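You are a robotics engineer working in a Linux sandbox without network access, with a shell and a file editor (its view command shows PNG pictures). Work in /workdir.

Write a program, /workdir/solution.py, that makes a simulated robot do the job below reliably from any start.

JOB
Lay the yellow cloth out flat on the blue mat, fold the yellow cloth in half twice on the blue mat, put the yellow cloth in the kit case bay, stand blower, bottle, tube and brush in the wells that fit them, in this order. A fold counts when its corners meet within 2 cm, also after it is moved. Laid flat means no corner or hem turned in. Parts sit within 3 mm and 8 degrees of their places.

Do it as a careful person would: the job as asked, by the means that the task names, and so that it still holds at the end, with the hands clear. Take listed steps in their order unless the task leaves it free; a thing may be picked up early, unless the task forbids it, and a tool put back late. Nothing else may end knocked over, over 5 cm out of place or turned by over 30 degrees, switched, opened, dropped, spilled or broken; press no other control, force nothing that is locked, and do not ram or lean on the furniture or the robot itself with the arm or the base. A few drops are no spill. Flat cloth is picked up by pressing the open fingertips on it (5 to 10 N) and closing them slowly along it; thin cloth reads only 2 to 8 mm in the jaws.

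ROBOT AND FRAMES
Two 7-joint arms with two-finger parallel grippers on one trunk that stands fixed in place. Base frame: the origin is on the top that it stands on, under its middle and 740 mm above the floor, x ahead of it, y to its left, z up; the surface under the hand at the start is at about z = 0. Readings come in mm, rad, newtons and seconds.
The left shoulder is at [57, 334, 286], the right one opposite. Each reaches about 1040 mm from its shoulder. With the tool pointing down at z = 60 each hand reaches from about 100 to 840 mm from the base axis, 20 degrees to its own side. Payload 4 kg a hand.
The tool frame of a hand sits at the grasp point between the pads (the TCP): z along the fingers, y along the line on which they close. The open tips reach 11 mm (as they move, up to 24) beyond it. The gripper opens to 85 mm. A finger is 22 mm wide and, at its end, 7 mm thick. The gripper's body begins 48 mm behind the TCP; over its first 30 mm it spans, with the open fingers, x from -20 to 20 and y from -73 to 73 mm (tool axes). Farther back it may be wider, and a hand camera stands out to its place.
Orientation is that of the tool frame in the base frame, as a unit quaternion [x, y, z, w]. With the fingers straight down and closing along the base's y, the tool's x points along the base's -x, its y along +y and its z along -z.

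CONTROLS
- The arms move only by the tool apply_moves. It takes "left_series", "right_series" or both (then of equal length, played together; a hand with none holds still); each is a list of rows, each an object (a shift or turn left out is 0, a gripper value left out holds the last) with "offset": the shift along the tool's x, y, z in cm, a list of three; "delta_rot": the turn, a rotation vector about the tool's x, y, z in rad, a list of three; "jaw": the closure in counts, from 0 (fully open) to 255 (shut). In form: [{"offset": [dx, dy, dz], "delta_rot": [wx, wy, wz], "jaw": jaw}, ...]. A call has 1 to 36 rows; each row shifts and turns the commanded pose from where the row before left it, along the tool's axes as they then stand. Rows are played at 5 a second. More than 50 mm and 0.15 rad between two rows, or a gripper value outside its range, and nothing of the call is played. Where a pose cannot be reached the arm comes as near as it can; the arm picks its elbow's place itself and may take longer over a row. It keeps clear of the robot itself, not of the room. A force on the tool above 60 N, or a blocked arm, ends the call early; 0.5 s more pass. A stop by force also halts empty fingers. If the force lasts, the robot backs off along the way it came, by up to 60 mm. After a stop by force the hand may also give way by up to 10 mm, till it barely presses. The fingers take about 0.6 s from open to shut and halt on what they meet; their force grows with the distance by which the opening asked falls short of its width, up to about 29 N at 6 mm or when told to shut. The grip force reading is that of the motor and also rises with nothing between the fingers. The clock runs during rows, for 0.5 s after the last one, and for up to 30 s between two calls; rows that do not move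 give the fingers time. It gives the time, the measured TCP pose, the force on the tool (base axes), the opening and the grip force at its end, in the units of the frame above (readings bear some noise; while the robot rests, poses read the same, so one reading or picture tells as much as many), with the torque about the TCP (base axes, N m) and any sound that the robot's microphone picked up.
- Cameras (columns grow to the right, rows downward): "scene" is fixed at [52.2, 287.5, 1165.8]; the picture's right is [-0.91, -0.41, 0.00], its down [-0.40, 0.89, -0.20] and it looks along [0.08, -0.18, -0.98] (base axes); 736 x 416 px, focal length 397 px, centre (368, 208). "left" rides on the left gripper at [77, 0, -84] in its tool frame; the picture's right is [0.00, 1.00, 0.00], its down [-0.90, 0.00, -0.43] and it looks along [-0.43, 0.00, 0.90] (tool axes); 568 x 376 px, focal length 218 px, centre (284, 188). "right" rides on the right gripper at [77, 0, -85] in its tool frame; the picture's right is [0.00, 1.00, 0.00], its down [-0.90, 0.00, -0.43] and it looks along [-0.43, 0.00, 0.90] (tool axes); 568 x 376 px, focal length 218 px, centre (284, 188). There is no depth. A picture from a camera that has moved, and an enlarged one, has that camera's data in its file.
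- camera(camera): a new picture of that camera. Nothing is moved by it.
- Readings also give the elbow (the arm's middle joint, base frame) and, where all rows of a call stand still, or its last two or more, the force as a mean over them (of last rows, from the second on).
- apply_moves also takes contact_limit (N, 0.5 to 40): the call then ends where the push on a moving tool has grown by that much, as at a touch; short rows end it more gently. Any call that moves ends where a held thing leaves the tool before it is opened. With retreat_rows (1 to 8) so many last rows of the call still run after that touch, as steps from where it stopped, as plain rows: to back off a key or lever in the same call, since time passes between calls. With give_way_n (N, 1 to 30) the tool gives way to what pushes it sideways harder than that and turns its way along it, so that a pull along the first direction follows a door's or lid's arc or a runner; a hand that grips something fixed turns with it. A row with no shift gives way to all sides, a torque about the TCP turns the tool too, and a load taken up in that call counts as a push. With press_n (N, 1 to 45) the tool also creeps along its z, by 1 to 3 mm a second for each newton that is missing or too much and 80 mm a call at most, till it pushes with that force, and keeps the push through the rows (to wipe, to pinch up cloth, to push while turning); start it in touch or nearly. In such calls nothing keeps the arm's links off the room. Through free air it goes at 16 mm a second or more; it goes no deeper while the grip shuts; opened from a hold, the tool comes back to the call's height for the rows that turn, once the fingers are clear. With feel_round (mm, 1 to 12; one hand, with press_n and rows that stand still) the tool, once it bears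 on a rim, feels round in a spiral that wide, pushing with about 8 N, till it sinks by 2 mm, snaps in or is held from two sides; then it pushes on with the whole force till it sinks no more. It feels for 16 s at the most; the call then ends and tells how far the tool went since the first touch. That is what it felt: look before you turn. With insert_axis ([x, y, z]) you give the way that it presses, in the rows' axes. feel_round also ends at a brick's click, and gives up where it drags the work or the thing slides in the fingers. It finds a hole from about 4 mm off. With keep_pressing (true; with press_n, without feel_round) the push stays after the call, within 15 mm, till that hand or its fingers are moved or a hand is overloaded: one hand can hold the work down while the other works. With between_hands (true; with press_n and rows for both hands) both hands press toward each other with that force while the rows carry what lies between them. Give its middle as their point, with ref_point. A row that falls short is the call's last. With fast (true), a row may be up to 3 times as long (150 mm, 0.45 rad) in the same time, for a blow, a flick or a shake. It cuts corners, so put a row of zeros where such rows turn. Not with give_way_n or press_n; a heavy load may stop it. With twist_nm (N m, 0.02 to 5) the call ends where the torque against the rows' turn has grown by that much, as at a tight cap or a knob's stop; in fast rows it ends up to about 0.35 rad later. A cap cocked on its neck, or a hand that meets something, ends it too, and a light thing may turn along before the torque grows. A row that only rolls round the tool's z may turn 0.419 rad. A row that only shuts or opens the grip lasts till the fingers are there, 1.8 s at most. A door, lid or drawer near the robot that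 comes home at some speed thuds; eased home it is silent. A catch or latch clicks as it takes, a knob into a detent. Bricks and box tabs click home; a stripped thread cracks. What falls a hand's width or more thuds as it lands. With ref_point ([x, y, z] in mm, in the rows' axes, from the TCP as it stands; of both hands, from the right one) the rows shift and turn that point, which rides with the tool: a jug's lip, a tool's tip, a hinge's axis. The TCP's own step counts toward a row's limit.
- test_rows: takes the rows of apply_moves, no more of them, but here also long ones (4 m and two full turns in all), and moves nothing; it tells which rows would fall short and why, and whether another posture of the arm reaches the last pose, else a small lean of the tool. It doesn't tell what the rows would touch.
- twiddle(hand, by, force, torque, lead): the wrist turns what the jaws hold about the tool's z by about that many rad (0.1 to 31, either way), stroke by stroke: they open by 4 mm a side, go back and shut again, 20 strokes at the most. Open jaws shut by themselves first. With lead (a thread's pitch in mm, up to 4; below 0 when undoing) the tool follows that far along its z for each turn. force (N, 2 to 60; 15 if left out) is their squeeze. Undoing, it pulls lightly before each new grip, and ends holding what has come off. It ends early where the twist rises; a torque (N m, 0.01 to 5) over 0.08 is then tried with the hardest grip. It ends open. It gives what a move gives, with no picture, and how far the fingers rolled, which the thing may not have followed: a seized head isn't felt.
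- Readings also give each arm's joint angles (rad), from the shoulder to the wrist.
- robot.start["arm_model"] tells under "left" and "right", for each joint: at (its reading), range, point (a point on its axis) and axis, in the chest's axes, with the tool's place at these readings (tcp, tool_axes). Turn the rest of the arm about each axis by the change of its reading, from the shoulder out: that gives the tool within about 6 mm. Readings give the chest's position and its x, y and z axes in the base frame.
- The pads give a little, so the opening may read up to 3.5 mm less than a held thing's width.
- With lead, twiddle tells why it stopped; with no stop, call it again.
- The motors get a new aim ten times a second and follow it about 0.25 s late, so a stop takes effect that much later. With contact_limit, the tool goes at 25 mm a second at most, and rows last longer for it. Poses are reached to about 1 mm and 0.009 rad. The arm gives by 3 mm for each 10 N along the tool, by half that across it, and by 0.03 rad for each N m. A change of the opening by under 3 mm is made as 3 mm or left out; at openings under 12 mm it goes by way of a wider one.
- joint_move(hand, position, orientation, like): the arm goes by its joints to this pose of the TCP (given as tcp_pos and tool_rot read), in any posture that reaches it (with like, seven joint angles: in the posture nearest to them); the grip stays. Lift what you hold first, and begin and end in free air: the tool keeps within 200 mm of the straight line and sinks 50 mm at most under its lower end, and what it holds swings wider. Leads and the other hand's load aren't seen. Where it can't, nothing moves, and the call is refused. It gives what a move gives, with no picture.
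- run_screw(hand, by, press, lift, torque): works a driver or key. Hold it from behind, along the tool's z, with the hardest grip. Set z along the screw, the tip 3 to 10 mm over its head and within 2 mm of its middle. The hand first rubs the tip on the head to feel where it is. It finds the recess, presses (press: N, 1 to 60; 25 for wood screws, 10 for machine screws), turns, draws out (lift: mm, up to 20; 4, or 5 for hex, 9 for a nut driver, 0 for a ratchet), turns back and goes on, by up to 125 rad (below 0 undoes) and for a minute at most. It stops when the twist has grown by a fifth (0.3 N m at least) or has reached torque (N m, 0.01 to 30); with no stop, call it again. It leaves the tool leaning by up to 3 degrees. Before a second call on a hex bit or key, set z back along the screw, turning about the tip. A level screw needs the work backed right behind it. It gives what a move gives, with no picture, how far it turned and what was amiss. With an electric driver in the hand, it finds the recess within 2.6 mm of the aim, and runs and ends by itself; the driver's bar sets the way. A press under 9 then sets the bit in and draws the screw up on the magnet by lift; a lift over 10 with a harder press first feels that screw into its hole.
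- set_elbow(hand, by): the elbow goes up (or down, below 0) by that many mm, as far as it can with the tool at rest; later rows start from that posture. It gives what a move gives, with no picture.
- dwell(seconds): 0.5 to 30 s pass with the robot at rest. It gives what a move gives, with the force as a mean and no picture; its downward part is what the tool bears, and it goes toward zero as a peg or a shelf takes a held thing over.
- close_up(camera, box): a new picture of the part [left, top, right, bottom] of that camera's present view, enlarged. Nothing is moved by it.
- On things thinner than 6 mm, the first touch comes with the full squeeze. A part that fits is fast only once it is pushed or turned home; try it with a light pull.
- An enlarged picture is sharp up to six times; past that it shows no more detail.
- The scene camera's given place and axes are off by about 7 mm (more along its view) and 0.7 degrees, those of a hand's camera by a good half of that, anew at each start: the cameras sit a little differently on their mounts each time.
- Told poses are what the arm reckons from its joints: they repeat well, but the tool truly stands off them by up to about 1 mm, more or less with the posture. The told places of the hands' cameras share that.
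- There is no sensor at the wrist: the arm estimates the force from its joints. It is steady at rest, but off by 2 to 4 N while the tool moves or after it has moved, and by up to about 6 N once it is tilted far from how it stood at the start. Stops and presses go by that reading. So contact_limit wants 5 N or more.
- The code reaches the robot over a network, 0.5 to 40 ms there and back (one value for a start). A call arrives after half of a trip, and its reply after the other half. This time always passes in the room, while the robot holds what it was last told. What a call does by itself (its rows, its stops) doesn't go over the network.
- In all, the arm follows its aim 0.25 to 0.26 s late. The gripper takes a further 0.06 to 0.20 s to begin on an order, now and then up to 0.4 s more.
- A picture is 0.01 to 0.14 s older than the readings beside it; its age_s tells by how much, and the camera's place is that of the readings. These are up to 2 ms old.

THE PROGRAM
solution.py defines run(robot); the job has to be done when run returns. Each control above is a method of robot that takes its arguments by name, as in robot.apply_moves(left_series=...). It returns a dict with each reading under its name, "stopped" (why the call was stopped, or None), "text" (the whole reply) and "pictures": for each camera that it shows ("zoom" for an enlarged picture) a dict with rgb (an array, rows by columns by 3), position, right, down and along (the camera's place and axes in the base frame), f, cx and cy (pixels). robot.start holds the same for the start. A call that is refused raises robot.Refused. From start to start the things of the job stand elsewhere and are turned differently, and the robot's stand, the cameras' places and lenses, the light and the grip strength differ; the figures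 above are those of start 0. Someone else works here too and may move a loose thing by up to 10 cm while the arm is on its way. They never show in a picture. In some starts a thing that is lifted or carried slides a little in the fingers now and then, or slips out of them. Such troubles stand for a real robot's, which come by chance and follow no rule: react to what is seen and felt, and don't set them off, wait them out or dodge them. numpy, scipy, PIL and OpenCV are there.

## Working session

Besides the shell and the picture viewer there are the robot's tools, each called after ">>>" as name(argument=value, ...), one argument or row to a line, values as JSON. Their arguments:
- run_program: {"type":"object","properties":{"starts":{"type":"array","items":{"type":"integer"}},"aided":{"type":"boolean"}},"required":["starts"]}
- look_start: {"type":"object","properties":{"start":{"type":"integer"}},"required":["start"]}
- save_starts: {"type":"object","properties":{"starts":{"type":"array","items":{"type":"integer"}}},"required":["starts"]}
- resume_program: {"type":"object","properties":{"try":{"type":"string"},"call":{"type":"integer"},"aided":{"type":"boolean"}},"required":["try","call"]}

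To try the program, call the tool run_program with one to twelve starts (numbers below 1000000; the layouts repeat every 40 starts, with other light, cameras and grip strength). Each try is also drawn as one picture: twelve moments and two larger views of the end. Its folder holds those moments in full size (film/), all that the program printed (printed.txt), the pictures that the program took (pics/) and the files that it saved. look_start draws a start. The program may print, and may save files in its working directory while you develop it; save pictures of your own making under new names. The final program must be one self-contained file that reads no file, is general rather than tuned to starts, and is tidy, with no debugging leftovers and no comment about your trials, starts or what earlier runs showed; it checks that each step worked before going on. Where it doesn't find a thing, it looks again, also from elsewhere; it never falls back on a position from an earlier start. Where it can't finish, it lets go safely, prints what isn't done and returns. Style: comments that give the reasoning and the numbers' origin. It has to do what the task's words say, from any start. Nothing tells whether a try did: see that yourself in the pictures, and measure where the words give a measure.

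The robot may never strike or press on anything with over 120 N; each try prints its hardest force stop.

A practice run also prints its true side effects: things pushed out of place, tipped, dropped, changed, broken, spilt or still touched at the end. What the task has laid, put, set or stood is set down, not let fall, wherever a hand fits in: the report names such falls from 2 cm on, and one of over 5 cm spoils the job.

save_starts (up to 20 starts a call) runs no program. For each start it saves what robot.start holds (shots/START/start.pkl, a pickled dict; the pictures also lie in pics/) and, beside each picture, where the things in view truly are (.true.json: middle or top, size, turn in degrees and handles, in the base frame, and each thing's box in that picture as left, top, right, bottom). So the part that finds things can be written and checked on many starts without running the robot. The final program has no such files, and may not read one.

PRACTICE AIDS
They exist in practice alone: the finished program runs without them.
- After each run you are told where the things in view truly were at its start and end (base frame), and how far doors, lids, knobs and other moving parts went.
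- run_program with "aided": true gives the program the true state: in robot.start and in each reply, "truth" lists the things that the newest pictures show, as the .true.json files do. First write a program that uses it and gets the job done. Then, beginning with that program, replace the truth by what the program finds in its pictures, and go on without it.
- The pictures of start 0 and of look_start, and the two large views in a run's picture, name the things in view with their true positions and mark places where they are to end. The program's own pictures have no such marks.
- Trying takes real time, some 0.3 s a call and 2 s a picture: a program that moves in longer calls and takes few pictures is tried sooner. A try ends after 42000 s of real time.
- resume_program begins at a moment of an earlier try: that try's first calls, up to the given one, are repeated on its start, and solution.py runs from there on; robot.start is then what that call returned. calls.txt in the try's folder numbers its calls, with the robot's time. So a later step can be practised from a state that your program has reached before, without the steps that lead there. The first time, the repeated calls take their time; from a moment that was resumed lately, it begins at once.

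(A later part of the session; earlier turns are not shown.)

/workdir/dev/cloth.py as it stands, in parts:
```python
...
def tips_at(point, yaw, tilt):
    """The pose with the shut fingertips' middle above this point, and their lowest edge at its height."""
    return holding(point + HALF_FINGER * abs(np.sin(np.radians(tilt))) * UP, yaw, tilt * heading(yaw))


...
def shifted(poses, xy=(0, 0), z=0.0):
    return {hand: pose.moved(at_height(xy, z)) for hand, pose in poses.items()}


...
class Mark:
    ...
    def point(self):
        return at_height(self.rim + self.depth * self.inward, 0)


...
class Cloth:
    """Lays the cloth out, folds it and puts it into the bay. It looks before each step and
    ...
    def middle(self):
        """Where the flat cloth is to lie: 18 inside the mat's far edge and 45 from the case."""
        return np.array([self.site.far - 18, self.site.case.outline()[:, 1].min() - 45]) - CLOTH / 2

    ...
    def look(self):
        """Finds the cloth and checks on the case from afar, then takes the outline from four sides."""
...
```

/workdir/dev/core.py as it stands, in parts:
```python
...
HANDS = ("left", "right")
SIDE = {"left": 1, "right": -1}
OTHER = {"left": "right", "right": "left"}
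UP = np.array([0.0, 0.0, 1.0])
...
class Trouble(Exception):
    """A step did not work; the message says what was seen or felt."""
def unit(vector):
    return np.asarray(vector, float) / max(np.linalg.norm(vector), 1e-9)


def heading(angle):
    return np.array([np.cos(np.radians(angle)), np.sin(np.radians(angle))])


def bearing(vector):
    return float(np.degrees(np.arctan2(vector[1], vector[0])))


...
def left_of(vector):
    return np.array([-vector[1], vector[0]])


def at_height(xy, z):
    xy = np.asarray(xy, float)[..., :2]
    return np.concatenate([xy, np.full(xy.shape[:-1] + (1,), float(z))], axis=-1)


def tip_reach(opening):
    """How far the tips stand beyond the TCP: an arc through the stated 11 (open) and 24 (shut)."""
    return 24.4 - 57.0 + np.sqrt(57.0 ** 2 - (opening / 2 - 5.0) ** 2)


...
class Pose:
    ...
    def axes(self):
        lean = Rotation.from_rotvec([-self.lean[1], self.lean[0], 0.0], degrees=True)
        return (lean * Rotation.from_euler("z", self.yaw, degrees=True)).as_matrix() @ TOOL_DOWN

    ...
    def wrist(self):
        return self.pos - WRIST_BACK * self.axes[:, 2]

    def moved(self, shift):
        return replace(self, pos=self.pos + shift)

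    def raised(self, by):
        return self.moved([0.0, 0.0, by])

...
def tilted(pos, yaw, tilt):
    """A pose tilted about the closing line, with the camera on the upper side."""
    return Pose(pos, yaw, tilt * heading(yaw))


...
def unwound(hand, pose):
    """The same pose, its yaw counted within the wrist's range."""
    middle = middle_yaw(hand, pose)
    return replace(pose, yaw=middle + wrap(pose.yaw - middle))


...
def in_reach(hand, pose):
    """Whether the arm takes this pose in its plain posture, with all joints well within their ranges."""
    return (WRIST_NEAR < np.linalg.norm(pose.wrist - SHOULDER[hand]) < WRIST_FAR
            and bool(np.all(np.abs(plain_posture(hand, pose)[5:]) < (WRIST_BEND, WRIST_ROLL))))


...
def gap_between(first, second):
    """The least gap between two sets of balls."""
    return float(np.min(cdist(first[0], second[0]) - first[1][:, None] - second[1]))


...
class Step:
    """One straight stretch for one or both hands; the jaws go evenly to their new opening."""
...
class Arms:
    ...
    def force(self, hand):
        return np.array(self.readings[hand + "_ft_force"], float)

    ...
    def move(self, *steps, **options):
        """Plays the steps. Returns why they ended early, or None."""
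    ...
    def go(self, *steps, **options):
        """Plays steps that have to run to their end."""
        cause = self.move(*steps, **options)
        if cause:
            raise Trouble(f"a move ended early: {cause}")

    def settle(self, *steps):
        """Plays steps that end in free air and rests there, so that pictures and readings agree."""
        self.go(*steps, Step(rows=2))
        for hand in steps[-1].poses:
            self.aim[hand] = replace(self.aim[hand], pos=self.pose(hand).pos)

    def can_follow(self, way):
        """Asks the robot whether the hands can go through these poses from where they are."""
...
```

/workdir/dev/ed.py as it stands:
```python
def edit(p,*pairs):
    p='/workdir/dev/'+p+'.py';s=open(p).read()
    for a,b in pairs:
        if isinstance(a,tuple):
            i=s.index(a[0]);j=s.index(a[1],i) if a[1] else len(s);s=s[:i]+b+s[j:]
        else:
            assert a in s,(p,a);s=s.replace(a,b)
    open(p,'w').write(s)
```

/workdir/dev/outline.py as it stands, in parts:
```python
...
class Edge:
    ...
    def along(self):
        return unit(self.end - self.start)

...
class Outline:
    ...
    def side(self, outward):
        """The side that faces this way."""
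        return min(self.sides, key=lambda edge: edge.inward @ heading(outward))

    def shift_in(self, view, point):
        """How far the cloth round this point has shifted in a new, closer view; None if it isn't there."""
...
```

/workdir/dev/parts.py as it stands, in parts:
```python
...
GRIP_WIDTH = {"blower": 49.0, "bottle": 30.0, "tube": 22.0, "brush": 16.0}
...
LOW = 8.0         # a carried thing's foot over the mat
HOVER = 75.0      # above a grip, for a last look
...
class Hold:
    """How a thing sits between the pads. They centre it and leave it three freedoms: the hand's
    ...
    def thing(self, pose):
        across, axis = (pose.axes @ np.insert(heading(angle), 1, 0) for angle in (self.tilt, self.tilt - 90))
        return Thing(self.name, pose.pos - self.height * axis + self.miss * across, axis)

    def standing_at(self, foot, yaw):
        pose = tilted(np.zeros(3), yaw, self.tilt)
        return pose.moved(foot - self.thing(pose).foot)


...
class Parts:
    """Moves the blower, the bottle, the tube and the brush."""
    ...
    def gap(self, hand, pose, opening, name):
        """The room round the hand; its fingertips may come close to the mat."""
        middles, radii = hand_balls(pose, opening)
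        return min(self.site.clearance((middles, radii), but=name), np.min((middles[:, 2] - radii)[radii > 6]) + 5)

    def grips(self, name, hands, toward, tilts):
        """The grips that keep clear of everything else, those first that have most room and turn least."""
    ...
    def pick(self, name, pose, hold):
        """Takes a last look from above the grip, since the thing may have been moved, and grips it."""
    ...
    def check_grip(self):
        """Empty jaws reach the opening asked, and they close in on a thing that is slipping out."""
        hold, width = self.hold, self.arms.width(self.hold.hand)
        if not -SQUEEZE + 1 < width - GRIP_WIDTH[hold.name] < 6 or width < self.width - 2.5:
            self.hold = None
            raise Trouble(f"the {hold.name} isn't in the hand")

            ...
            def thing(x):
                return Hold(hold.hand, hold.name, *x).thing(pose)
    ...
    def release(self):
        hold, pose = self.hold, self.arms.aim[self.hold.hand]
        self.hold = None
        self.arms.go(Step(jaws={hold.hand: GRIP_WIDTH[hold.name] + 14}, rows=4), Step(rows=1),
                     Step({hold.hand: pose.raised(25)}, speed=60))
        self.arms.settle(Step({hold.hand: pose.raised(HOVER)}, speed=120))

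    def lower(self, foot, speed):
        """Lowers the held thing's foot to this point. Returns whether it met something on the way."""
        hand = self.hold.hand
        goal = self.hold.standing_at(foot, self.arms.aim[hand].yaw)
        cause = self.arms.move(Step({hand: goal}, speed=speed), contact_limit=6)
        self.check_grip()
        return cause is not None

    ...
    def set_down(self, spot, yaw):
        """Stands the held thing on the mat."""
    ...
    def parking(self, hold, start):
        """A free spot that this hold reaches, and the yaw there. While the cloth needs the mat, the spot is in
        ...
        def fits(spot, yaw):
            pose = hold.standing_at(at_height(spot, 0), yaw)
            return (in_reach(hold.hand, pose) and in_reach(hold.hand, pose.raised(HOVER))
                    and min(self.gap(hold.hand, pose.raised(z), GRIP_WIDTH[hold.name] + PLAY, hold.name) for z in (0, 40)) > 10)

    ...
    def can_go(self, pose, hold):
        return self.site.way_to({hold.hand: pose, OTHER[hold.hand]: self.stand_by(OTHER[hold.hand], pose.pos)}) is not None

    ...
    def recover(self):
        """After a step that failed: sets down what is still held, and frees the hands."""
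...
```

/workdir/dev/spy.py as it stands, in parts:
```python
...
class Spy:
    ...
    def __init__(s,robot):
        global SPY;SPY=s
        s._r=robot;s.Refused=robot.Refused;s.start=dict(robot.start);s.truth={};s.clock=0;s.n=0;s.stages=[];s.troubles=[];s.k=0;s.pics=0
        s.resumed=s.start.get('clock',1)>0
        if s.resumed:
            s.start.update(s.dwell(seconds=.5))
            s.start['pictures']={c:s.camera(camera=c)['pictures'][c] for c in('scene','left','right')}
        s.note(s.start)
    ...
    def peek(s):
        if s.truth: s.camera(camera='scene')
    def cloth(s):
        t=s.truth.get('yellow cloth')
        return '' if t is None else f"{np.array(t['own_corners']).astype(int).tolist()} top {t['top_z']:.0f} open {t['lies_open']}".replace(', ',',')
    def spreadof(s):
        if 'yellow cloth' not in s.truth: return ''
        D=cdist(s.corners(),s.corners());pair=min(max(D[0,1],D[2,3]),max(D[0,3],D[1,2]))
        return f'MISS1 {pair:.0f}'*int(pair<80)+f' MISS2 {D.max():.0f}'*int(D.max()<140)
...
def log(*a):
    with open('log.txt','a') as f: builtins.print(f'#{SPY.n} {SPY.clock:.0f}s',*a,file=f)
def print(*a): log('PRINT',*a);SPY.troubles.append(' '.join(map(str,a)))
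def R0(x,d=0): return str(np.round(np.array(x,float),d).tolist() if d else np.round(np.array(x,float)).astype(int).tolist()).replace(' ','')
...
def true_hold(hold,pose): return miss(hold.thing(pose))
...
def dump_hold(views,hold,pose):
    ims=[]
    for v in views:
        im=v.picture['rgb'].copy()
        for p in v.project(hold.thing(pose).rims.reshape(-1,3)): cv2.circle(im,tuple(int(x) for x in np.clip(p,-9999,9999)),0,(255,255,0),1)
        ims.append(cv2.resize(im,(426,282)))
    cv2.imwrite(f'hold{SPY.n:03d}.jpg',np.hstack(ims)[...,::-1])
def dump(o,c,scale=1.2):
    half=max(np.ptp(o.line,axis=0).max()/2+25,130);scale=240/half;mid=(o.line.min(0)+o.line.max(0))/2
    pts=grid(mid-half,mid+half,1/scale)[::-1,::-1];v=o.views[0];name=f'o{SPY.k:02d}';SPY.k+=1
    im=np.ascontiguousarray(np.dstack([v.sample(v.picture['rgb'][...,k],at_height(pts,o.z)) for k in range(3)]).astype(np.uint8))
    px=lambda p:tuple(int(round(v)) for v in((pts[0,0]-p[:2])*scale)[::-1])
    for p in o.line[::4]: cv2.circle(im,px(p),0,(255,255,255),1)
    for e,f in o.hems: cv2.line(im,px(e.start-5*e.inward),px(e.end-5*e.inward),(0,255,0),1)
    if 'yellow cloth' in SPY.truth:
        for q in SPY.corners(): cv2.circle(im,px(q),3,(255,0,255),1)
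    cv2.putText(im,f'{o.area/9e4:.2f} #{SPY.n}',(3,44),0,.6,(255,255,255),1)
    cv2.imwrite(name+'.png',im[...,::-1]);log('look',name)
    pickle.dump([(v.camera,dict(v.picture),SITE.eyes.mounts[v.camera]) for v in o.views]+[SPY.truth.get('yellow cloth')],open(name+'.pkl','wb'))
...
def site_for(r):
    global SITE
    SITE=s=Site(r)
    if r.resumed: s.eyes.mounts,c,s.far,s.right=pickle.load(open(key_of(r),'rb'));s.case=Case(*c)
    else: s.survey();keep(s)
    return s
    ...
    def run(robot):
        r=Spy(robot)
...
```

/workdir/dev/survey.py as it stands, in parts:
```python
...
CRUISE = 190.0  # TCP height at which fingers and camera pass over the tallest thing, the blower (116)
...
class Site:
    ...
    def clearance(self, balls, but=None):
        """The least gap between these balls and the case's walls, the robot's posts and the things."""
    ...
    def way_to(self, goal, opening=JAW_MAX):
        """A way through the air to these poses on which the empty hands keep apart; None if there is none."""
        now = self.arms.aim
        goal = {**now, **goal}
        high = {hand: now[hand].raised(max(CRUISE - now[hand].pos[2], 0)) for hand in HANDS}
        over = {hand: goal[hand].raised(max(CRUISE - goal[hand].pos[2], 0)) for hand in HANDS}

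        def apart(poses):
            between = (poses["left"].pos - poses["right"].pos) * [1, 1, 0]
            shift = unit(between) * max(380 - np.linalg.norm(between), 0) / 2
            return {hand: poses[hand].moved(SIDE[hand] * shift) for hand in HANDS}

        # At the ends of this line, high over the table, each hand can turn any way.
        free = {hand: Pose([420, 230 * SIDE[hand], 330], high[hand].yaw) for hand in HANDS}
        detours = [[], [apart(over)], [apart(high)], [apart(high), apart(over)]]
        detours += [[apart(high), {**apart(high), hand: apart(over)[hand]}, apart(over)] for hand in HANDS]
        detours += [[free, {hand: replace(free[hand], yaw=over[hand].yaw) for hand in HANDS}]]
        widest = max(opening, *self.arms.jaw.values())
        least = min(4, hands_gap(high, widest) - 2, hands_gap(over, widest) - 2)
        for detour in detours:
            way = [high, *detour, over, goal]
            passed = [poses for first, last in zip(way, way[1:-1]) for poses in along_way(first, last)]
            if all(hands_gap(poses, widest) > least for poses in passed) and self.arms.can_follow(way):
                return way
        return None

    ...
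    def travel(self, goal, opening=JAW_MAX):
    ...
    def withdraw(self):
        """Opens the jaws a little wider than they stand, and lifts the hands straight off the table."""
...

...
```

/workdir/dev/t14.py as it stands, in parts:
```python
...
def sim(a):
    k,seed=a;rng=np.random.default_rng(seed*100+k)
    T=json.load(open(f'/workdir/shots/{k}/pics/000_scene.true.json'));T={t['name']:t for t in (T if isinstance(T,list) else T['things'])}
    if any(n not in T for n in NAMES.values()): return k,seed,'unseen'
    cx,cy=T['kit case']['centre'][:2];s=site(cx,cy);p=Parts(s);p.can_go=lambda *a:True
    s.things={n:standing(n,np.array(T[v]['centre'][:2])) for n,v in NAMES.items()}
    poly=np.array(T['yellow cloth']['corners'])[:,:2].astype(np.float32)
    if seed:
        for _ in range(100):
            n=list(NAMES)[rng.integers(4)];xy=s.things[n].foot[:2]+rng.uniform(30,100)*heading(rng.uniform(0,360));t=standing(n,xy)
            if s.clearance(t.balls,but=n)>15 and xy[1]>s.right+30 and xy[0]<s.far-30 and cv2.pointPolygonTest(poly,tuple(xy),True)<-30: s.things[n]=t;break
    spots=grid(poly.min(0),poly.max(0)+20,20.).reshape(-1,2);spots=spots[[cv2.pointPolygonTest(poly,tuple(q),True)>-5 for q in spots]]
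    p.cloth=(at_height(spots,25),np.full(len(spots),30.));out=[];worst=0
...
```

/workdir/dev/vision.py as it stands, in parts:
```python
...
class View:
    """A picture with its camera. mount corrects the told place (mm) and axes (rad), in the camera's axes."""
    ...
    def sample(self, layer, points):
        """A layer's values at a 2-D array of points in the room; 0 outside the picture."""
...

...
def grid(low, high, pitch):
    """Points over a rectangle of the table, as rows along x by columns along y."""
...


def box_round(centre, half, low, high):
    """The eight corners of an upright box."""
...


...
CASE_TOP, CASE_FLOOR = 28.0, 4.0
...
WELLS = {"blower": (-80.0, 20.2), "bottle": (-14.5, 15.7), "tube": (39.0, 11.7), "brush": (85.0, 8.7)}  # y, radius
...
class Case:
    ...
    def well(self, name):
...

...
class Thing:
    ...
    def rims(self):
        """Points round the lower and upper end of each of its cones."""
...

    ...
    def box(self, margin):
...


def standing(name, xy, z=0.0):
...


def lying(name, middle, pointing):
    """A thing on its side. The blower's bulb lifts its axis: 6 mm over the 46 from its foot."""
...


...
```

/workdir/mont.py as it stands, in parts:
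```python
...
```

View /workdir/pics/a.png

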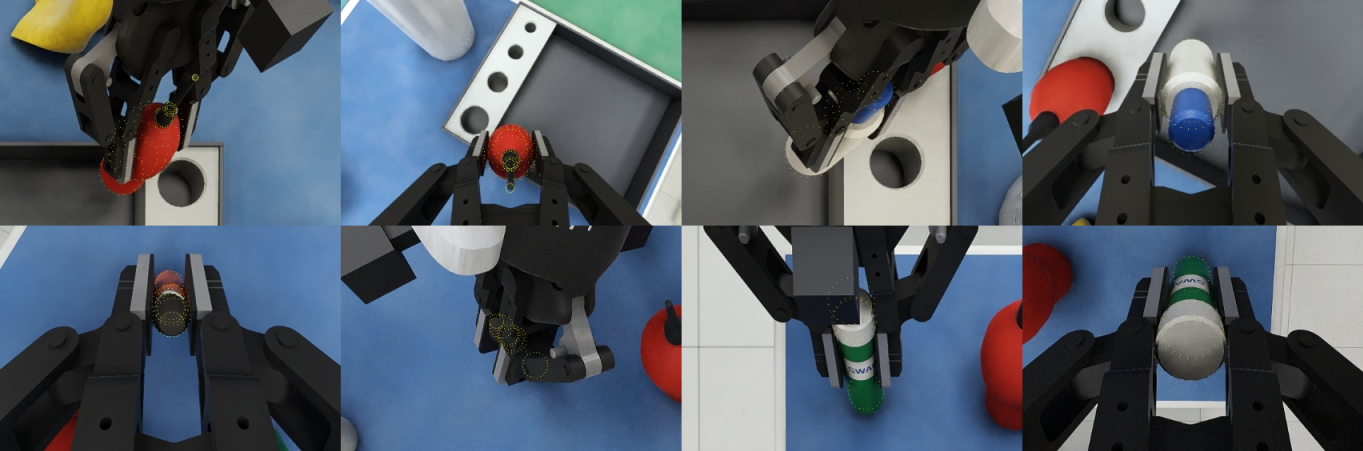

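```bash
cd /workdir; sed -n 1,38p dev/vision.py; python3 - <<'E'
import cv2,numpy as np,glob
for k in (0,2,4,8,14,18):
    fs=sorted(glob.glob(f'runs/024_start{k}/pics/*_right.png'));H=[]
    for f in fs[1::3]:
        h,s,v=cv2.split(cv2.cvtColor(cv2.GaussianBlur(cv2.imread(f).astype(np.float32)/255,(0,0),.6),cv2.COLOR_BGR2HSV));b=(h>190)&(h<250)&(s>.27)&(v>.15)
        if b.sum()>3000: H.append([np.median(x[b]) for x in(h,s,v)]+[np.percentile(h[b],98)])
    f=sorted(glob.glob(f'runs/024_start{k}/hold*'))[-1];im=cv2.imread(f)[:,426:]
    h,s,v=cv2.split(cv2.cvtColor(im[130:170,195:230].astype(np.float32)/255,cv2.COLOR_BGR2HSV))
    print(k,np.min(H,0).round(2),np.max(H,0).round(2),'cap',[round(float(np.median(x)),2) for x in(h,s,v)])
E
python3 mont.py pics/a.png 3 400 runs/024_start2/pics/143_zoom.png runs/024_start18/pics/000_scene.png runs/024_start15/film/$(ls runs/024_start15/film | tail -1)
```

```text
# ---------------------------------------------------------------- cameras


class View:
    """A picture with its camera. mount corrects the told place (mm) and axes (rad), in the camera's axes."""

    def __init__(self, camera, picture, mount):
        self.camera, self.picture = camera, picture
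        told = np.column_stack([picture["right"], picture["down"], picture["along"]])
        self.axes = told @ Rotation.from_rotvec(mount[3:]).as_matrix()
        self.position = picture["position"] + told @ mount[:3]
        self.f, self.centre = picture["f"], np.array([picture["cx"], picture["cy"]])
        self.size = np.array(picture["rgb"].shape[1::-1])

    def project(self, points):
        local = (np.asarray(points, float) - self.position) @ self.axes
        return self.centre + self.f * local[..., :2] / np.maximum(local[..., 2:], 1.0)

    def on_plane(self, pixels, z):
        flat = (np.asarray(pixels, float) - self.centre) / self.f
        rays = at_height(flat, 1.0) @ self.axes.T
        return (self.position + rays * (z - self.position[2]) / rays[..., 2:])[..., :2]

    def shows(self, points):
        pixels = self.project(points)
        return np.all((pixels > 1) & (pixels < self.size - 1), axis=-1)

    def clear_of_hand(self, points, gap=0.28):
        """Whether the fingers leave these points in sight. As slopes off the camera's axis, their
        tips begin 0.11 to 0.16 below it, and fully open they stand 0.28 to either side."""
        slopes = (self.project(points) - self.centre) / self.f
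        return (slopes[..., 1] < 0.09) | (np.abs(slopes[..., 0]) < gap) & (slopes[..., 1] < 0.65)

    def sample(self, layer, points):
        """A layer's values at a 2-D array of points in the room; 0 outside the picture."""
        pixels = (self.project(points) - 0.5).astype(np.float32)
        return cv2.remap(layer.astype(np.float32), pixels[..., 0], pixels[..., 1], cv2.INTER_LINEAR)

0 [214.55   0.54   0.56 217.11] [216.05   0.57   0.72 218.45] cap [222.32, 0.72, 0.58]
2 [212.07   0.5    0.68 214.82] [212.54   0.5    0.75 215.92] cap [220.0, 0.7, 0.58]
4 [216.9    0.53   0.4  219.17] [217.3    0.55   0.52 220.32] cap [224.81, 0.71, 0.42]
8 [216.14   0.5    0.43 218.78] [216.75   0.52   0.5  220.16] cap [223.93, 0.8, 0.26]
14 [211.67   0.42   0.51 214.51] [212.86   0.46   0.66 215.53] cap [221.02, 0.69, 0.51]
18 [215.29   0.54   0.51 217.84] [216.48   0.56   0.68 218.84] cap [223.24, 0.75, 0.49]
```

View /workdir/pics/a.png

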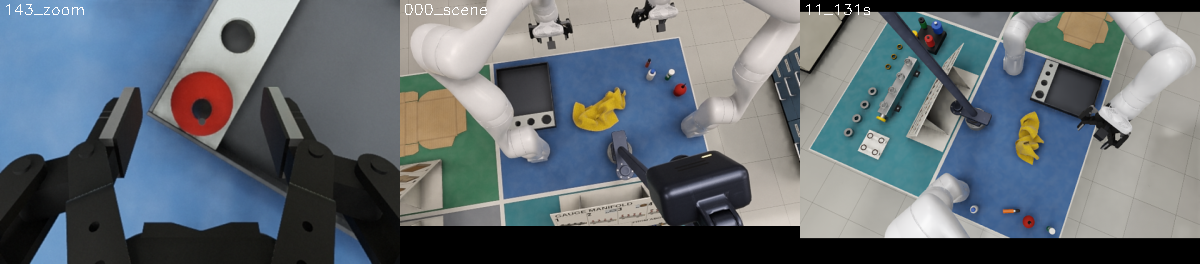

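```bash
cd /workdir/dev; python3 - <<'E'
from ed import edit
edit('vision',
('''    def __init__(self, camera, picture, mount):
        self.camera, self.picture = camera, picture
''','''    def __init__(self, camera, picture, mount, mat_hue=None):
        self.camera, self.picture, self.mat_hue = camera, picture, mat_hue
'''),
(('''    @cached_property
    def colours(self):''','''                "yellow": (hue'''),'''    @cached_property
    def hsv(self):
        return cv2.split(cv2.cvtColor(self.rgb / 255, cv2.COLOR_RGB2HSV))

    @cached_property
    def blue(self):
        hue, saturation, value = self.hsv
        return (hue > 190) & (hue < 250) & (saturation > 0.27) & (value > 0.07)

    @cached_property
    def colours(self):
        """Masks by hue, which holds under any light. The mat's own brightness parts pale from dark,
        and the bottle's cap is 8 degrees of hue off the mat."""
        hue, saturation, value = self.hsv
        lit, mat = value > 0.07, self.blue & (hue < (self.mat_hue or 215) + 5)
        level = np.median(value[mat]) if mat.sum() > 2000 else 0.55
        blue = self.blue & (value > 0.3 * level)
        return {"blue": blue,
                "cap": blue & ~mat,
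'''),
('''        self.first_pose = {hand: arms.pose(hand) for hand in HANDS}
''','''        self.first_pose = {hand: arms.pose(hand) for hand in HANDS}
        self.mat_hues = {}
'''),
("        return View(camera, picture, self.mounts[camera])","        return View(camera, picture, self.mounts[camera], self.mat_hues.get(camera))"),
('''        return self.view(camera, self.robot.camera(camera=camera)["pictures"][camera])
''','''        view = self.view(camera, self.robot.camera(camera=camera)["pictures"][camera])
        if camera not in self.mat_hues and view.blue.mean() > 0.1:
            view.mat_hue = self.mat_hues[camera] = float(np.median(view.hsv[0][view.blue]))
        return view
'''),
('''def agreement(view, thing):
    """How well the thing, drawn into the view, covers its colours and no more: up to 1."""''','''def agreement(view, thing, around_too=("dark",)):
    """How well the thing, drawn into the view, covers its colours and no more: up to 1. Some colours
    may be found around it too: fingers and shadows are dark, and the wells' strip is pale."""'''),
('''and colour != "dark" else 0.0  # fingers and shadows are dark too''','''and colour not in around_too else 0.0'''),
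("def refine(views, make, start, steps, rounds=5, result=None):","def refine(views, make, start, steps, rounds=5, result=None, around_too=(\"dark\",)):"),
("        return sum(agreement(view, thing) for view in views) / len(views)","        return sum(agreement(view, thing, around_too) for view in views) / len(views)"))

edit('parts',
("LOW = 8.0         # a carried thing's foot over the mat","LOW = 5.0         # a carried thing's foot over the mat\nLEVELS = (LOW, CASE_TOP + 11, 92.0, 128.0)  # the others clear the case, the three low things and the blower\nBY_CASE = (\"dark\", \"pale\")"),
("        self.hold, self.width = None, None  # and the opening at which it was gripped","        self.hold, self.width, self.likeness = None, None, None  # with the opening and the agreement as gripped"),
("[(bearing(thing.axis), 45), (bearing(thing.axis), 52), (bearing(thing.axis) + 180, -32)]","[(bearing(thing.axis) + 180 * (tilt < 0), tilt) for tilt in (45, 52, -22, -32, -45)]"),
(("    def carrying_way(self","    def stand_by(self"),'''    def room(self, thing):
        """The room round a thing in this place."""
        room = self.site.clearance(thing.balls, but=thing.name)
        return room if self.cloth is None else min(room, gap_between(thing.balls, self.cloth) + 9)

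    def carrying_way(self, hold, start, foot, yaw):
        """Poses that take the held thing from the pose start to stand with its foot at this point. It is
        carried as low as it can be, by a detour if need be, so that a slip does least harm."""
        end, first_tilt = hold.standing_at(foot, yaw), start.lean @ heading(start.yaw)
        least_room = min(9, self.room(hold.thing(start)) - 2)

        def carried(station, level):
            pose = tilted(at_height(station, 0), *station[2:])
            return pose.raised(level - hold.thing(pose).rims[..., 2].min())

        def free(pose):
            return (in_reach(hold.hand, pose) and self.room(hold.thing(pose)) > least_room
                    and self.gap(hold.hand, pose, GRIP_WIDTH[hold.name], hold.name) > 3)

        def levels_along(stations, below):
            levels = []
            for station in stations:
                levels.append(next((level for level in LEVELS if level < below and free(carried(station, level))), None))
                if levels[-1] is None:
                    return None
            return ndimage.maximum_filter1d(levels, 3)

        first, last, best, height = start.pos[:2], end.pos[:2], None, np.inf
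        vias = [first + share * (last - first) + aside * left_of(unit(last - first))
                for aside in (0, 50, -50, 100, -100, 160, -160) for share in (0.5, 0.2, 0.8)]
        vias = [via for via in vias if 40 < via[0] < self.site.far - 20 and via[1] > self.site.right + 20]
        # A lying thing is turned upright where it lies or, for want of room there, where it arrives.
        tilts = [hold.tilt] if hold.thing(start).upright else [hold.tilt, first_tilt]
        for via, tilt in itertools.product(vias, tilts) if free(end) else ():
            turns = np.array([(*first, start.yaw, first_tilt), (*first, start.yaw, tilt), (*via, (start.yaw + yaw) / 2, tilt),
                              (*last, yaw, tilt), (*last, yaw, hold.tilt)])
            stations = [station for old, new in zip(turns, turns[1:])  # 22 mm or 10 degrees apart
                        for station in np.linspace(old, new, int(np.ceil(np.max(np.abs(new - old) / (22, 22, 10, 10)))), endpoint=False)]
            levels = levels_along([*stations, turns[-1]], height)
            if levels is not None:
                best, height = [*map(carried, [*stations, turns[-1]], levels), end], levels.max()
                if height <= max(foot[2], LOW):
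                    break
        return best

'''),
(("    def stand_by(self","    def pick(self"),'''    @staticmethod
    def stand_by(hand, point):
        """A pose in which the idle hand is out of the way of the other one at this point. For the wells,
        the left upper arm has to lean away from the right wrist."""
        if hand == "left" and point[1] > 150:
            return tilted([190, 650, 390], 150, 15)
        return tilted([430, np.clip(point[1] + 330 * SIDE[hand], -520, 500), 390], 90 * SIDE[hand], 25)

'''),
('''        self.hold, self.width = hold, self.arms.width(hand)
        self.check_grip()
''','''        self.hold, self.width = hold, self.arms.width(hand)
        self.check_grip()
        self.likeness = agreement(self.view_of_hold(), hold.thing(self.arms.pose(hand)), BY_CASE)
'''),
(("        helper = {OTHER[hand]","    def release(self"),'''        if SIDE[hand] * (foot[1] - way[0].pos[1]) < 0:  # the idle hand makes room first
            self.arms.go(Step({OTHER[hand]: self.stand_by(OTHER[hand], foot)}))
        self.arms.settle(Step({hand: way[0]}, speed=50), *(Step({hand: pose}, speed=80) for pose in way[1:]))
        self.check_grip()

    def view_of_hold(self):
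        hand = self.hold.hand
        return self.site.eyes.look(hand, self.hold.thing(self.arms.pose(hand)).box(10))

    def look_at_hold(self):
        """Measures the hold anew if the hand's camera no longer sees the thing as it was gripped.
        Returns by how far its foot has shifted sideways."""
        hold, pose, view = self.hold, self.arms.pose(self.hold.hand), self.view_of_hold()
        likeness = agreement(view, hold.thing(pose), BY_CASE)
        log('hold', round(self.likeness, 2), round(likeness, 2), 'true', true_hold(hold, pose))
        if DEBUG: dump_hold([view], hold, pose)
        if likeness > self.likeness - 0.1:
            return 0.0

        def fitted(turn):
            return refine([view], lambda x: Hold(hold.hand, hold.name, *x).thing(pose), [hold.tilt + turn, hold.height, hold.miss],
                          [4.0, 2.0, 2.0], result=lambda x: Hold(hold.hand, hold.name, *x), around_too=BY_CASE)

        new, score = max(map(fitted, (0, 14, -14, 30, -30)), key=lambda result: result[1])
        log('HOLD CHANGED', R0([new.tilt - hold.tilt, new.height - hold.height, new.miss - hold.miss], 1), round(score, 2), true_hold(new, pose))
        if score < 0.5 * self.likeness:
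            self.hold = None
            raise Trouble(f"the {hold.name} has slid out of the grip")
        if score > max(likeness + 0.08, self.likeness - 0.08):
            self.hold, self.likeness = new, score
        return np.linalg.norm((self.hold.thing(pose).foot - hold.thing(pose).foot)[:2])

'''),
('''        self.arms.go(Step(jaws={hold.hand: GRIP_WIDTH[hold.name] + 14}, rows=4), Step(rows=1),
                     Step({hold.hand: pose.raised(25)}, speed=60))
        self.arms.settle(Step({hold.hand: pose.raised(HOVER)}, speed=120))
''','''        self.arms.settle(Step(jaws={hold.hand: GRIP_WIDTH[hold.name] + 14}, rows=4), Step(rows=1),
                         Step({hold.hand: pose.raised(25)}, speed=60), Step({hold.hand: pose.raised(HOVER)}, speed=120))
'''),
("lambda x: standing(name, x, foot[2]), foot[:2], [3.0, 3.0])","lambda x: standing(name, x, foot[2]), foot[:2], [2.0, 2.0],\n                              around_too=BY_CASE if foot[2] else (\"dark\",))"),
(("    def parking(self","        def fits(spot"),'''    def parking(self, hold, start):
        """A free spot that this hold reaches, and the yaw there. While the cloth needs the mat, that is in the band
        along its right edge, though any spot will do for standing up what has fallen. Later it is in the open."""
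        site, options = self.site, []
        best, width = (95 if self.cloth else 240), (112 if self.cloth and hold.thing(start).upright else 400)
        for spot in grid((160, site.right + 47), (site.far - 44, site.right + width), 16.0).reshape(-1, 2):
            room = self.room(standing(hold.name, spot))
            if room > 25:  # next to the right shoulder it would be hard to take again
                cost = (np.linalg.norm(spot - start.pos[:2]) / 10 + abs(spot[1] - site.right - best) / 3 - min(room, 45)
                        + max(290 - spot[0], 0) / 2)
                options += [(cost + abs(turn) / 8, spot, start.yaw + turn) for turn in range(-180, 181, 30)]

'''),
('''        self.look_at_hold()
        self.arms.go(Step({hand: self.hold.standing_at(at_height(spot, 6), yaw)}, speed=80))
        self.lower(at_height(spot, -1.5), 15)
''','''        if self.look_at_hold():
            self.arms.go(*(Step({hand: self.hold.standing_at(at_height(spot, z), yaw)}, speed=40) for z in (15, 8)))
        self.lower(at_height(spot, -1.5), 15)
'''),
(("    def recover(self):","    def clear_mat"),'''    def recover(self):
        """After a step that failed: sets down what is still held, aside or else on the spot, and frees the hands."""
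        def aside():
            place = self.parking(self.hold, self.arms.aim[self.hold.hand])
            if place:
                self.set_down(*place)

        def on_the_spot():
            self.lower(at_height(self.hold.thing(self.arms.aim[self.hold.hand]).foot, -2), 25)
            self.release()

        for way in (self.check_grip, aside, on_the_spot):
            try:
                if self.hold is not None:
                    way()
            except Trouble as trouble:
                print("While letting go:", trouble)
        self.hold = None
        self.site.withdraw()

'''),
("point = at_height(well + 60 * heading(case.turn + way), 45)","point = at_height(well + 60 * heading(case.turn + way), LEVELS[1])"),
("feet = (point, (point + at_height(well, 45)) / 2, at_height(well, 45), at_height(well, 25), at_height(well, CASE_FLOOR))",
 "feet = [point, (point + at_height(well, point[2])) / 2] + [at_height(well, z) for z in (point[2], 20, CASE_FLOOR)]"),
('''                if self.carrying_way(hold, pose, *place) and self.can_go(pose, hold):
                    return pose, hold
''','''                way = self.carrying_way(hold, pose, *place)
                down = [hold.standing_at(at_height(self.site.case.well(name), z), place[1]) for z in (LEVELS[1], CASE_FLOOR)]
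                start = {"left": self.stand_by("left", place[0]), "right": pose.raised(CRUISE)}
                if way and self.can_go(pose, hold) and self.arms.can_follow([start, *({"right": step} for step in way[::5] + down)]):
                    return pose, hold
'''),
('''        self.look_at_hold()
        self.arms.go(*(Step({hand: self.hold.standing_at(at_height(well, z), place[1])}, speed=70) for z in (45, CASE_TOP + 5)))
''','''        if self.look_at_hold() > 3:
            raise Trouble(f"the {name} has turned in the grip")
        self.arms.go(*(Step({hand: self.hold.standing_at(at_height(well, z), place[1])}, speed=60) for z in (LEVELS[1], CASE_TOP + 6)))
'''))
E
sed -i 's/im=np.ascontiguousarray(np.dstack/im=np.ascontiguousarray(np.dstack/' spy.py
cat > t17.py <<'E'
from fake import *
for cx,cy,th,name in((345,360,dict(blower=standing('blower',np.array([432.,-278])),bottle=standing('bottle',np.array([336.,-278])),brush=standing('brush',np.array([272.,-278])),tube=lying('tube',np.array([485.,-114]),15)),'tube'),
  (345,360,dict(blower=standing('blower',np.array([432.,-278])),bottle=standing('bottle',np.array([336.,-278])),brush=standing('brush',np.array([272.,-278])),tube=lying('tube',np.array([485.,-114]),195)),'tube'),
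  (345,310,dict(blower=standing('blower',np.array([385.,-329])),bottle=standing('bottle',np.array([155.,-372])),tube=standing('tube',np.array([480.,-325])),brush=lying('brush',np.array([305.,-319]),190)),'brush')):
    s=site(cx,cy);p=Parts(s);s.things=th;p.cloth=(np.array([[260,0,25.]]),np.array([100.]))
    t=time.time();print([(h.hand,round(q.yaw),round(h.tilt),(lambda r:r and (r[0].round().tolist(),round(r[1])))(p.parking(h,q))) for q,h in p.grips(name,HANDS,-90,(15,30,40))],round(time.time()-t,1))
rng=np.random.default_rng(0);ok=0;bad=[]
for i in range(60):
    s=site(345,360);p=Parts(s);name=list(WELLS)[i%4];s.things={n:standing(n,np.array([x,-277.])) for n,x in zip(WELLS,(430,350,290,485)) if n!=name}
    while True:
        th=lying(name,np.array([rng.uniform(130,510),rng.uniform(-350,200)]),rng.uniform(0,360))
        if p.room(th)>1: break
    s.things[name]=th
    if any(p.parking(h,q) for q,h in p.grips(name,HANDS,-90,(15,30,40))): ok+=1
    else: bad.append((name,th.point(40)[:2].round().tolist(),round(bearing(th.axis)),round(p.room(th)),len(p.grips(name,HANDS,-90,()))))
print(ok,bad)
E
OMP_NUM_THREADS=1 timeout 280 python3 t17.py; OMP_NUM_THREADS=1 timeout 280 python3 - <<'E' | cut -c1-250 | tr -d "',"
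import re,sys
s=open('t14.py').read()
if 'can_follow' not in s: open('t14.py','w').write(s.replace("p.can_go=lambda *a:True","p.can_go=s.arms.can_follow=lambda *a:True"))
import subprocess;print(subprocess.run(['python3','t14.py','2','5'],capture_output=True,text=True).stdout)
E
```

```text
[('right', -165, 68, ([480.0, -213.0], -255)), ('right', -165, 58, ([480.0, -213.0], -255)), ('left', 195, 68, ([480.0, -197.0], 165))] 0.5
[('right', 15, 68, ([480.0, -197.0], -45)), ('right', 15, 58, ([480.0, -197.0], -45)), ('right', 15, 45, ([480.0, -213.0], -15)), ('left', 15, 68, ([464.0, -197.0], 45)), ('left', 15, 58, ([464.0, -197.0], 45)), ('left', 15, 45, None), ('left', 195, -45, None), ('left', 195, -38, None)] 3.7
[('left', 10, 68, None), ('left', 10, 58, None)] 1.6
52 [('brush', [468.0, -225.0], -136, 13, 0), ('brush', [433.0, -223.0], 19, 25, 0), ('blower', [284.0, -241.0], 33, 1, 0), ('bottle', [351.0, -186.0], -118, 58, 0), ('brush', [145.0, 53.0], -139, 54, 0), ('tube', [378.0, -199.0], -107, 28, 0), ('blower', [153.0, -141.0], 155, 69, 0), ('tube', [247.0, -202.0], -49, 71, 0)]
56 56 0 0.3
repark 23 x 0
```

```bash
cd /workdir; cat > dev/lib2.py <<'E'
ROWS=[]
def side_shot(s,point,across,half=45):
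    v=s.eyes.look('left',box_round(point,half,0,40))
    u,z=np.meshgrid(np.arange(-half,half,.4),np.arange(32,-10,-.4))
    pts=at_height(point,0)+u[...,None]*at_height(across,0)+z[...,None]*UP
    im=np.dstack([v.sample(v.picture['rgb'][...,k],pts) for k in range(3)]);im=(255*(im/255)**.75).astype(np.uint8).copy()
    cv2.putText(im,'%.1f F%.0f'%(s.arms.width('right'),s.arms.force('right')[2]),(2,12),0,.4,(255,0,0),1)
    ROWS[-1].append(im);n=max(map(len,ROWS))
    cv2.imwrite('side.png',np.vstack([np.hstack(r+[r[0]*0]*(n-len(r))) for r in ROWS])[...,::-1])
def watch_pose(x,y): return tilted([max(x,340),y+66,70],270,-50)
def at_opening(pose,w,opening,slide,depth):
    return pose.moved(at_height(-np.asarray(slide)*w/opening,-depth)+(tip_reach(0)-tip_reach(w))*pose.axes[:,2])
def staged(s,pose,opening,depth,rim,across,stages,slide=(0,0),rows=2,undo=True,**kw):
    a=s.arms;ROWS.append([]);P=lambda w:{'right':at_opening(pose,w,opening,slide,depth)}
    s.travel({'right':P(opening)['right'].raised(60),'left':watch_pose(*rim)},opening)
    a.go(Step(shifted(P(opening),z=13),speed=120),Step(P(opening),speed=30),Step(rows=2))
    last=opening
    for w in stages:
        if kw: a.go(Step(jaws={'right':w},rows=rows),Step(rows=1),**kw)
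        else: a.go(*(Step(P(x),{'right':x}) for x in np.linspace(last,w,rows+1)[1:]),Step(rows=1))
        last=w;side_shot(s,rim,across)
    a.go(Step({'right':pose.raised(10)},speed=30),Step(rows=2));side_shot(s,rim,across);log('staged',opening,depth,kw,a.width('right'),SPY.spreadof())
    if undo: a.go(Step(P(0),speed=30),*(Step(P(x),{'right':x}) for x in np.linspace(0,opening+2,7)[1:]),Step(rows=1),Step(shifted(P(opening),z=50),speed=80))
E
cat > dev/e18.py <<'E'
@guarded
def run(r):
    s=site_for(r);c=Cloth(s);o=c.look();e=o.side(90)
    for x,op,d,rows,kw in((470,36,.8,2,{}),(395,50,.8,3,{}),(320,36,.8,6,dict(press_n=8)),(245,60,.3,3,{})):
        rim=e.middle+(x-e.middle[0])/e.along[0]*e.along;rim=rim+o.rim(rim,e.inward)*e.inward
        pose=unwound('right',tips_at(at_height(rim+14*e.inward,0),bearing(-e.inward),0))
        staged(s,pose,op,d,rim,e.along,[op*k for k in(.75,.5,.25,0)],rows=rows,**kw)
E
./mk core vision survey outline hang cloth parts spy lib2 e18
```

```text
(no output)
```

>>> resume_program(
  try="020_start11",
  call=294,
  aided=true,
)

```text
start 11: the program ran to its end; ended at 477 s after 54 calls; force stops 0; side effects: oc cloth is still touched; picture: runs/025_start11/film.png
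truly, at the start (base frame, mm): yellow cloth middle [256.0, -31.0, 16.0], its own corners [[302.0, -169.0, 1.0], [236.0, -82.0, 2.0], [288.0, 77.0, 1.0], [283.0, -52.0, 34.0]], 25% lying open; blue mat top [235.0, -40.0, 0.0], turned 90.0 degrees; kit case bay top [377.0, 260.0, 4.0], turned 90.0 degrees; air blower middle [179.0, -324.0, 58.0], turned -146.0 degrees; lens fluid bottle middle [153.0, -167.0, 40.0], turned 176.0 degrees; swab tube middle [273.0, -245.0, 40.0], turned -76.0 degrees; lens brush middle [294.0, -288.0, 37.0], turned 58.0 degrees; kit case middle [345.0, 260.0, 14.0], turned 90.0 degrees
truly, at the end (base frame, mm): yellow cloth middle [374.0, -68.0, 3.0], its own corners [[514.0, 7.0, 1.0], [247.0, 15.0, 3.0], [246.0, 17.0, 3.0], [514.0, 4.0, 2.0]], 46% lying open; blue mat top [235.0, -40.0, 0.0], turned 90.0 degrees; kit case bay top [377.0, 260.0, 4.0], turned 90.0 degrees; air blower middle [176.0, -381.0, 58.0], turned -146.0 degrees; lens fluid bottle middle [399.0, -365.0, 40.0], turned -93.0 degrees; swab tube middle [256.0, -364.0, 40.0], turned -46.0 degrees; lens brush middle [335.0, -378.0, 37.0], turned 58.0 degrees; kit case middle [345.0, 260.0, 14.0], turned 90.0 degrees
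truly, parts that move: brown shipping box lid flap turns from 90 (shut) to 0 (open) degrees: 0 at the start, 0 to 0 on the way, 0 at the end
Trouble('a move ended early: stopped in row 3 (right hand): the held thing left the tool; the commanded pose is now the measured one') 477s stages  troubles 0
```

```bash
cd /workdir; ./pl 025_start11 | head -8
```

```text
#29 442s staged 36 0.8 {} 3.2 MISS1 13
#43 459s staged 50 0.8 {} 9.6 MISS1 8
#54 477s    ! [stopped in row 3 (right hand): the held thing left the tool; the commanded pose is now the measured one]
#54 477s Traceback (most recent call last):
  File "solution.py", line 2184, in run
    try: f(r);end=ok
         ~^^^
  File "solution.py", line 2222, in run
```

View /workdir/runs/025_start11/side.png

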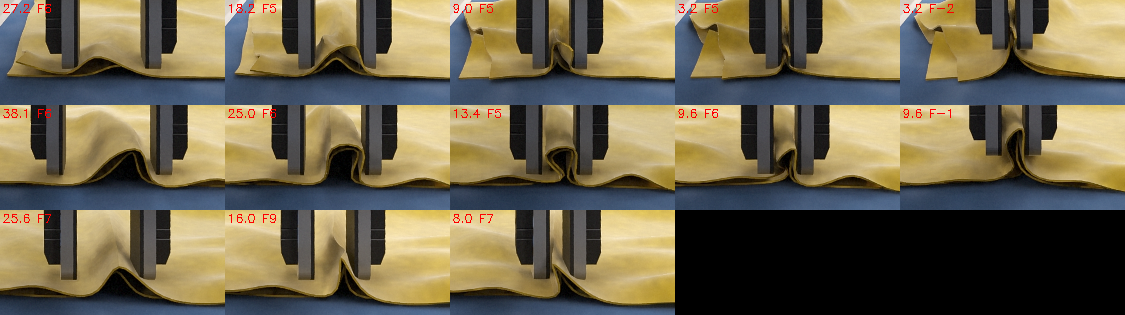

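```bash
cd /workdir; cat >> dev/lib2.py <<'E'
def once(s,pose,opening,depth,rim,across,step,rest,slide=(0,0),shots=(),lift=10):
    a=s.arms;P=lambda w:{'right':at_opening(pose,w,opening,slide,depth)}
    s.travel({'right':P(opening)['right'].raised(60),'left':watch_pose(*rim)},opening)
    a.go(Step(shifted(P(opening),z=13),speed=120),Step(P(opening),speed=30),Step(rows=1))
    steps=[]
    for x in np.linspace(opening,0,int(round(opening/step))+1)[1:]:
        steps+=[Step(P(x),{'right':x})]+[Step(rows=1)]*rest
        if any(abs(x-k)<step/2 for k in shots): a.go(*steps);steps=[];side_shot(s,rim,across)
    a.go(*steps,Step(rows=2));side_shot(s,rim,across)
    a.move(Step({'right':pose.raised(lift)},speed=30),Step(rows=2));side_shot(s,rim,across);log('once',opening,depth,step,rest,a.width('right'),SPY.spreadof())
    a.move(Step({'right':pose.raised(2)},speed=30),Step(jaws={'right':20},rows=2),Step({'right':pose.raised(60)}))
E
cat > dev/e18.py <<'E'
@guarded
def run(r):
    s=site_for(r);c=Cloth(s);o=c.look();e=o.side(90)
    ROWS.append([])
    for i,(x,op,d,step,rest) in enumerate(((360,36,.8,3.6,2),(455,36,.8,5.1,0),(290,36,-.5,5.1,0))):
        rim=e.middle+(x-e.middle[0])/e.along[0]*e.along;rim=rim+o.rim(rim,e.inward)*e.inward
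        pose=unwound('right',tips_at(at_height(rim+14*e.inward,0),bearing(-e.inward),0))
        once(s,pose,op,d,rim,e.along,step,rest)
E
./mk core vision survey outline hang cloth parts spy lib2 e18
```

```text
(no output)
```

>>> resume_program(
  try="020_start11",
  call=294,
  aided=true,
)

```text
start 11: the program ran to its end; ended at 480 s after 40 calls; force stops 0; side effects: none; picture: runs/026_start11/film.png
truly, at the start (base frame, mm): yellow cloth middle [256.0, -31.0, 16.0], its own corners [[302.0, -169.0, 1.0], [236.0, -82.0, 2.0], [288.0, 77.0, 1.0], [283.0, -52.0, 34.0]], 25% lying open; blue mat top [235.0, -40.0, 0.0], turned 90.0 degrees; kit case bay top [377.0, 260.0, 4.0], turned 90.0 degrees; air blower middle [179.0, -324.0, 58.0], turned -146.0 degrees; lens fluid bottle middle [153.0, -167.0, 40.0], turned 176.0 degrees; swab tube middle [273.0, -245.0, 40.0], turned -76.0 degrees; lens brush middle [294.0, -288.0, 37.0], turned 58.0 degrees; kit case middle [345.0, 260.0, 14.0], turned 90.0 degrees
truly, at the end (base frame, mm): yellow cloth middle [361.0, -65.0, 2.0], its own corners [[505.0, 13.0, 1.0], [212.0, 8.0, 4.0], [219.0, 14.0, 1.0], [505.0, 9.0, 2.0]], 49% lying open; blue mat top [235.0, -40.0, 0.0], turned 90.0 degrees; kit case bay top [377.0, 260.0, 4.0], turned 90.0 degrees; air blower middle [176.0, -381.0, 58.0], turned -146.0 degrees; lens fluid bottle middle [399.0, -365.0, 40.0], turned -93.0 degrees; swab tube middle [256.0, -364.0, 40.0], turned -46.0 degrees; lens brush middle [335.0, -378.0, 37.0], turned 58.0 degrees; kit case middle [345.0, 260.0, 14.0], turned 90.0 degrees
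truly, parts that move: brown shipping box lid flap turns from 90 (shut) to 0 (open) degrees: 0 at the start, 0 to 0 on the way, 0 at the end
ok 480s stages  troubles 0
```

```bash
cd /workdir; ./pl 026_start11 | head -8
```

```text
#23 445s once 36 0.8 3.6 2 1.9 MISS1 6
#31 461s once 36 0.8 5.1 0 2.6 MISS1 12
#39 474s once 36 -0.5 5.1 0 1.9 MISS1 17
```

View /workdir/runs/026_start11/side.png

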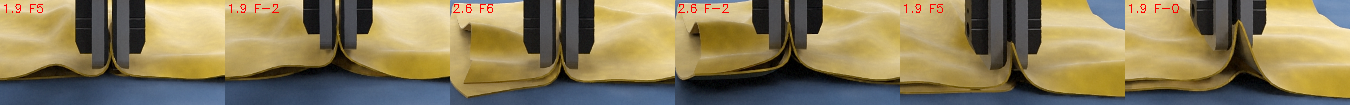

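```bash
cd /workdir
cat >> dev/lib2.py <<'E'
def top_shot(s,hand,point,inward,half=45):
    v=s.eyes.look(hand,box_round(point,half,0,5))
    u,w=np.meshgrid(np.arange(-half,half,.4),np.arange(30,-12,-.4))
    pts=at_height(point+u[...,None]*-left_of(inward)+w[...,None]*inward,1)
    im=np.dstack([v.sample(v.picture['rgb'][...,k],pts) for k in range(3)]).astype(np.uint8).copy();im[75,::6]=(255,0,0)
    ROWS[-1].append(im);return v
E
cat > dev/e18.py <<'E'
@guarded
def run(r):
    s=site_for(r);c=Cloth(s);o=c.look();e=o.side(90);a=s.arms;log(SPY.cloth())
    ROWS.append([]);n=e.inward
    rim=e.middle+o.rim(e.middle,n)*n;yaw=bearing(-n)
    P=lambda d,t,z=0:unwound('right',tips_at(at_height(rim+d*n,0),yaw,t)).raised(z+tip_reach(36)-tip_reach(0))
    s.travel({'right':P(20,0,70),'left':watch_pose(*rim)},36)
    top_shot(s,'right',rim,n);side_shot(s,rim,e.along)
    a.go(Step({'right':P(22,0,12)},speed=100),Step({'right':P(22,0,.6)},speed=30),Step(rows=1),Step({'right':P(33,0,.6)},speed=15),Step(rows=1))
    side_shot(s,rim,e.along)
    a.settle(Step({'right':P(33,0,15)},speed=30),Step({'right':P(14,15,70)}))
    v=top_shot(s,'right',rim,n);side_shot(s,rim,e.along);SPY.peek();log(SPY.cloth())
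    sh=o.shift_in(v,rim+8*n);rim=rim+sh;ROWS.append([])
    staged(s,unwound('right',tips_at(at_height(rim+13.5*n,0),yaw,15)),36,.8,rim,e.along,[27,18,12,0],undo=False);ROWS.pop(1)
    a.go(Step({'right':a.aim['right'].raised(20)},speed=30),Step(rows=2));SPY.peek();log(SPY.cloth())
E
./mk core vision survey outline hang cloth parts spy lib2 e18; cat > sv <<'E'
#!/bin/bash
cd /workdir; d=$(ls -d runs/*_start* | tail -1); ./pl ${d#runs/} . ${1:-150} | head -${2:-14}; python3 -c "
import cv2;im=cv2.imread('$d/side.png');cv2.imwrite('pics/a.png',im[im.max(axis=(1,2))>0])"
E
chmod +x sv; sed -i 's/for r in ROWS\])/for r in ROWS if r])/' dev/lib2.py; ./mk core vision survey outline hang cloth parts spy lib2 e18
```

```text
(no output)
```

>>> resume_program(
  try="020_start11",
  call=294,
  aided=true,
)

```text
start 11: the program ran to its end; ended at 448 s after 41 calls; force stops 0; side effects: oc cloth is still touched; picture: runs/027_start11/film.png
truly, at the start (base frame, mm): yellow cloth middle [256.0, -31.0, 16.0], its own corners [[302.0, -169.0, 1.0], [236.0, -82.0, 2.0], [288.0, 77.0, 1.0], [283.0, -52.0, 34.0]], 25% lying open; blue mat top [235.0, -40.0, 0.0], turned 90.0 degrees; kit case bay top [377.0, 260.0, 4.0], turned 90.0 degrees; air blower middle [179.0, -324.0, 58.0], turned -146.0 degrees; lens fluid bottle middle [153.0, -167.0, 40.0], turned 176.0 degrees; swab tube middle [273.0, -245.0, 40.0], turned -76.0 degrees; lens brush middle [294.0, -288.0, 37.0], turned 58.0 degrees; kit case middle [345.0, 260.0, 14.0], turned 90.0 degrees
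truly, at the end (base frame, mm): yellow cloth middle [357.0, -78.0, 6.0], its own corners [[502.0, 3.0, 1.0], [214.0, -4.0, 3.0], [222.0, 8.0, 1.0], [487.0, 3.0, 1.0]], 47% lying open; blue mat top [235.0, -40.0, 0.0], turned 90.0 degrees; kit case bay top [377.0, 260.0, 4.0], turned 90.0 degrees; air blower middle [176.0, -381.0, 58.0], turned -146.0 degrees; lens fluid bottle middle [399.0, -365.0, 40.0], turned -93.0 degrees; swab tube middle [256.0, -364.0, 40.0], turned -46.0 degrees; lens brush middle [335.0, -378.0, 37.0], turned 58.0 degrees; kit case middle [345.0, 260.0, 14.0], turned 90.0 degrees
truly, parts that move: brown shipping box lid flap turns from 90 (shut) to 0 (open) degrees: 0 at the start, 0 to 0 on the way, 0 at the end
ok 448s stages  troubles 0
```

```bash
cd /workdir; ./sv
```

```text
#16 421s [[517,-8,1],[202,-13,3],[199,-8,1],[513,-8,1]] top 11 open 0.51
#26 433s [[516,-13,1],[205,-17,3],[202,-13,1],[512,-12,1]] top 10 open 0.51
#26 433s shift [1,-5] 0.99
#39 446s staged 36 0.8 {} 1.9 MISS1 7
#41 448s [[502,3,1],[214,-4,3],[222,8,1],[487,3,1]] top 46 open 0.47
```

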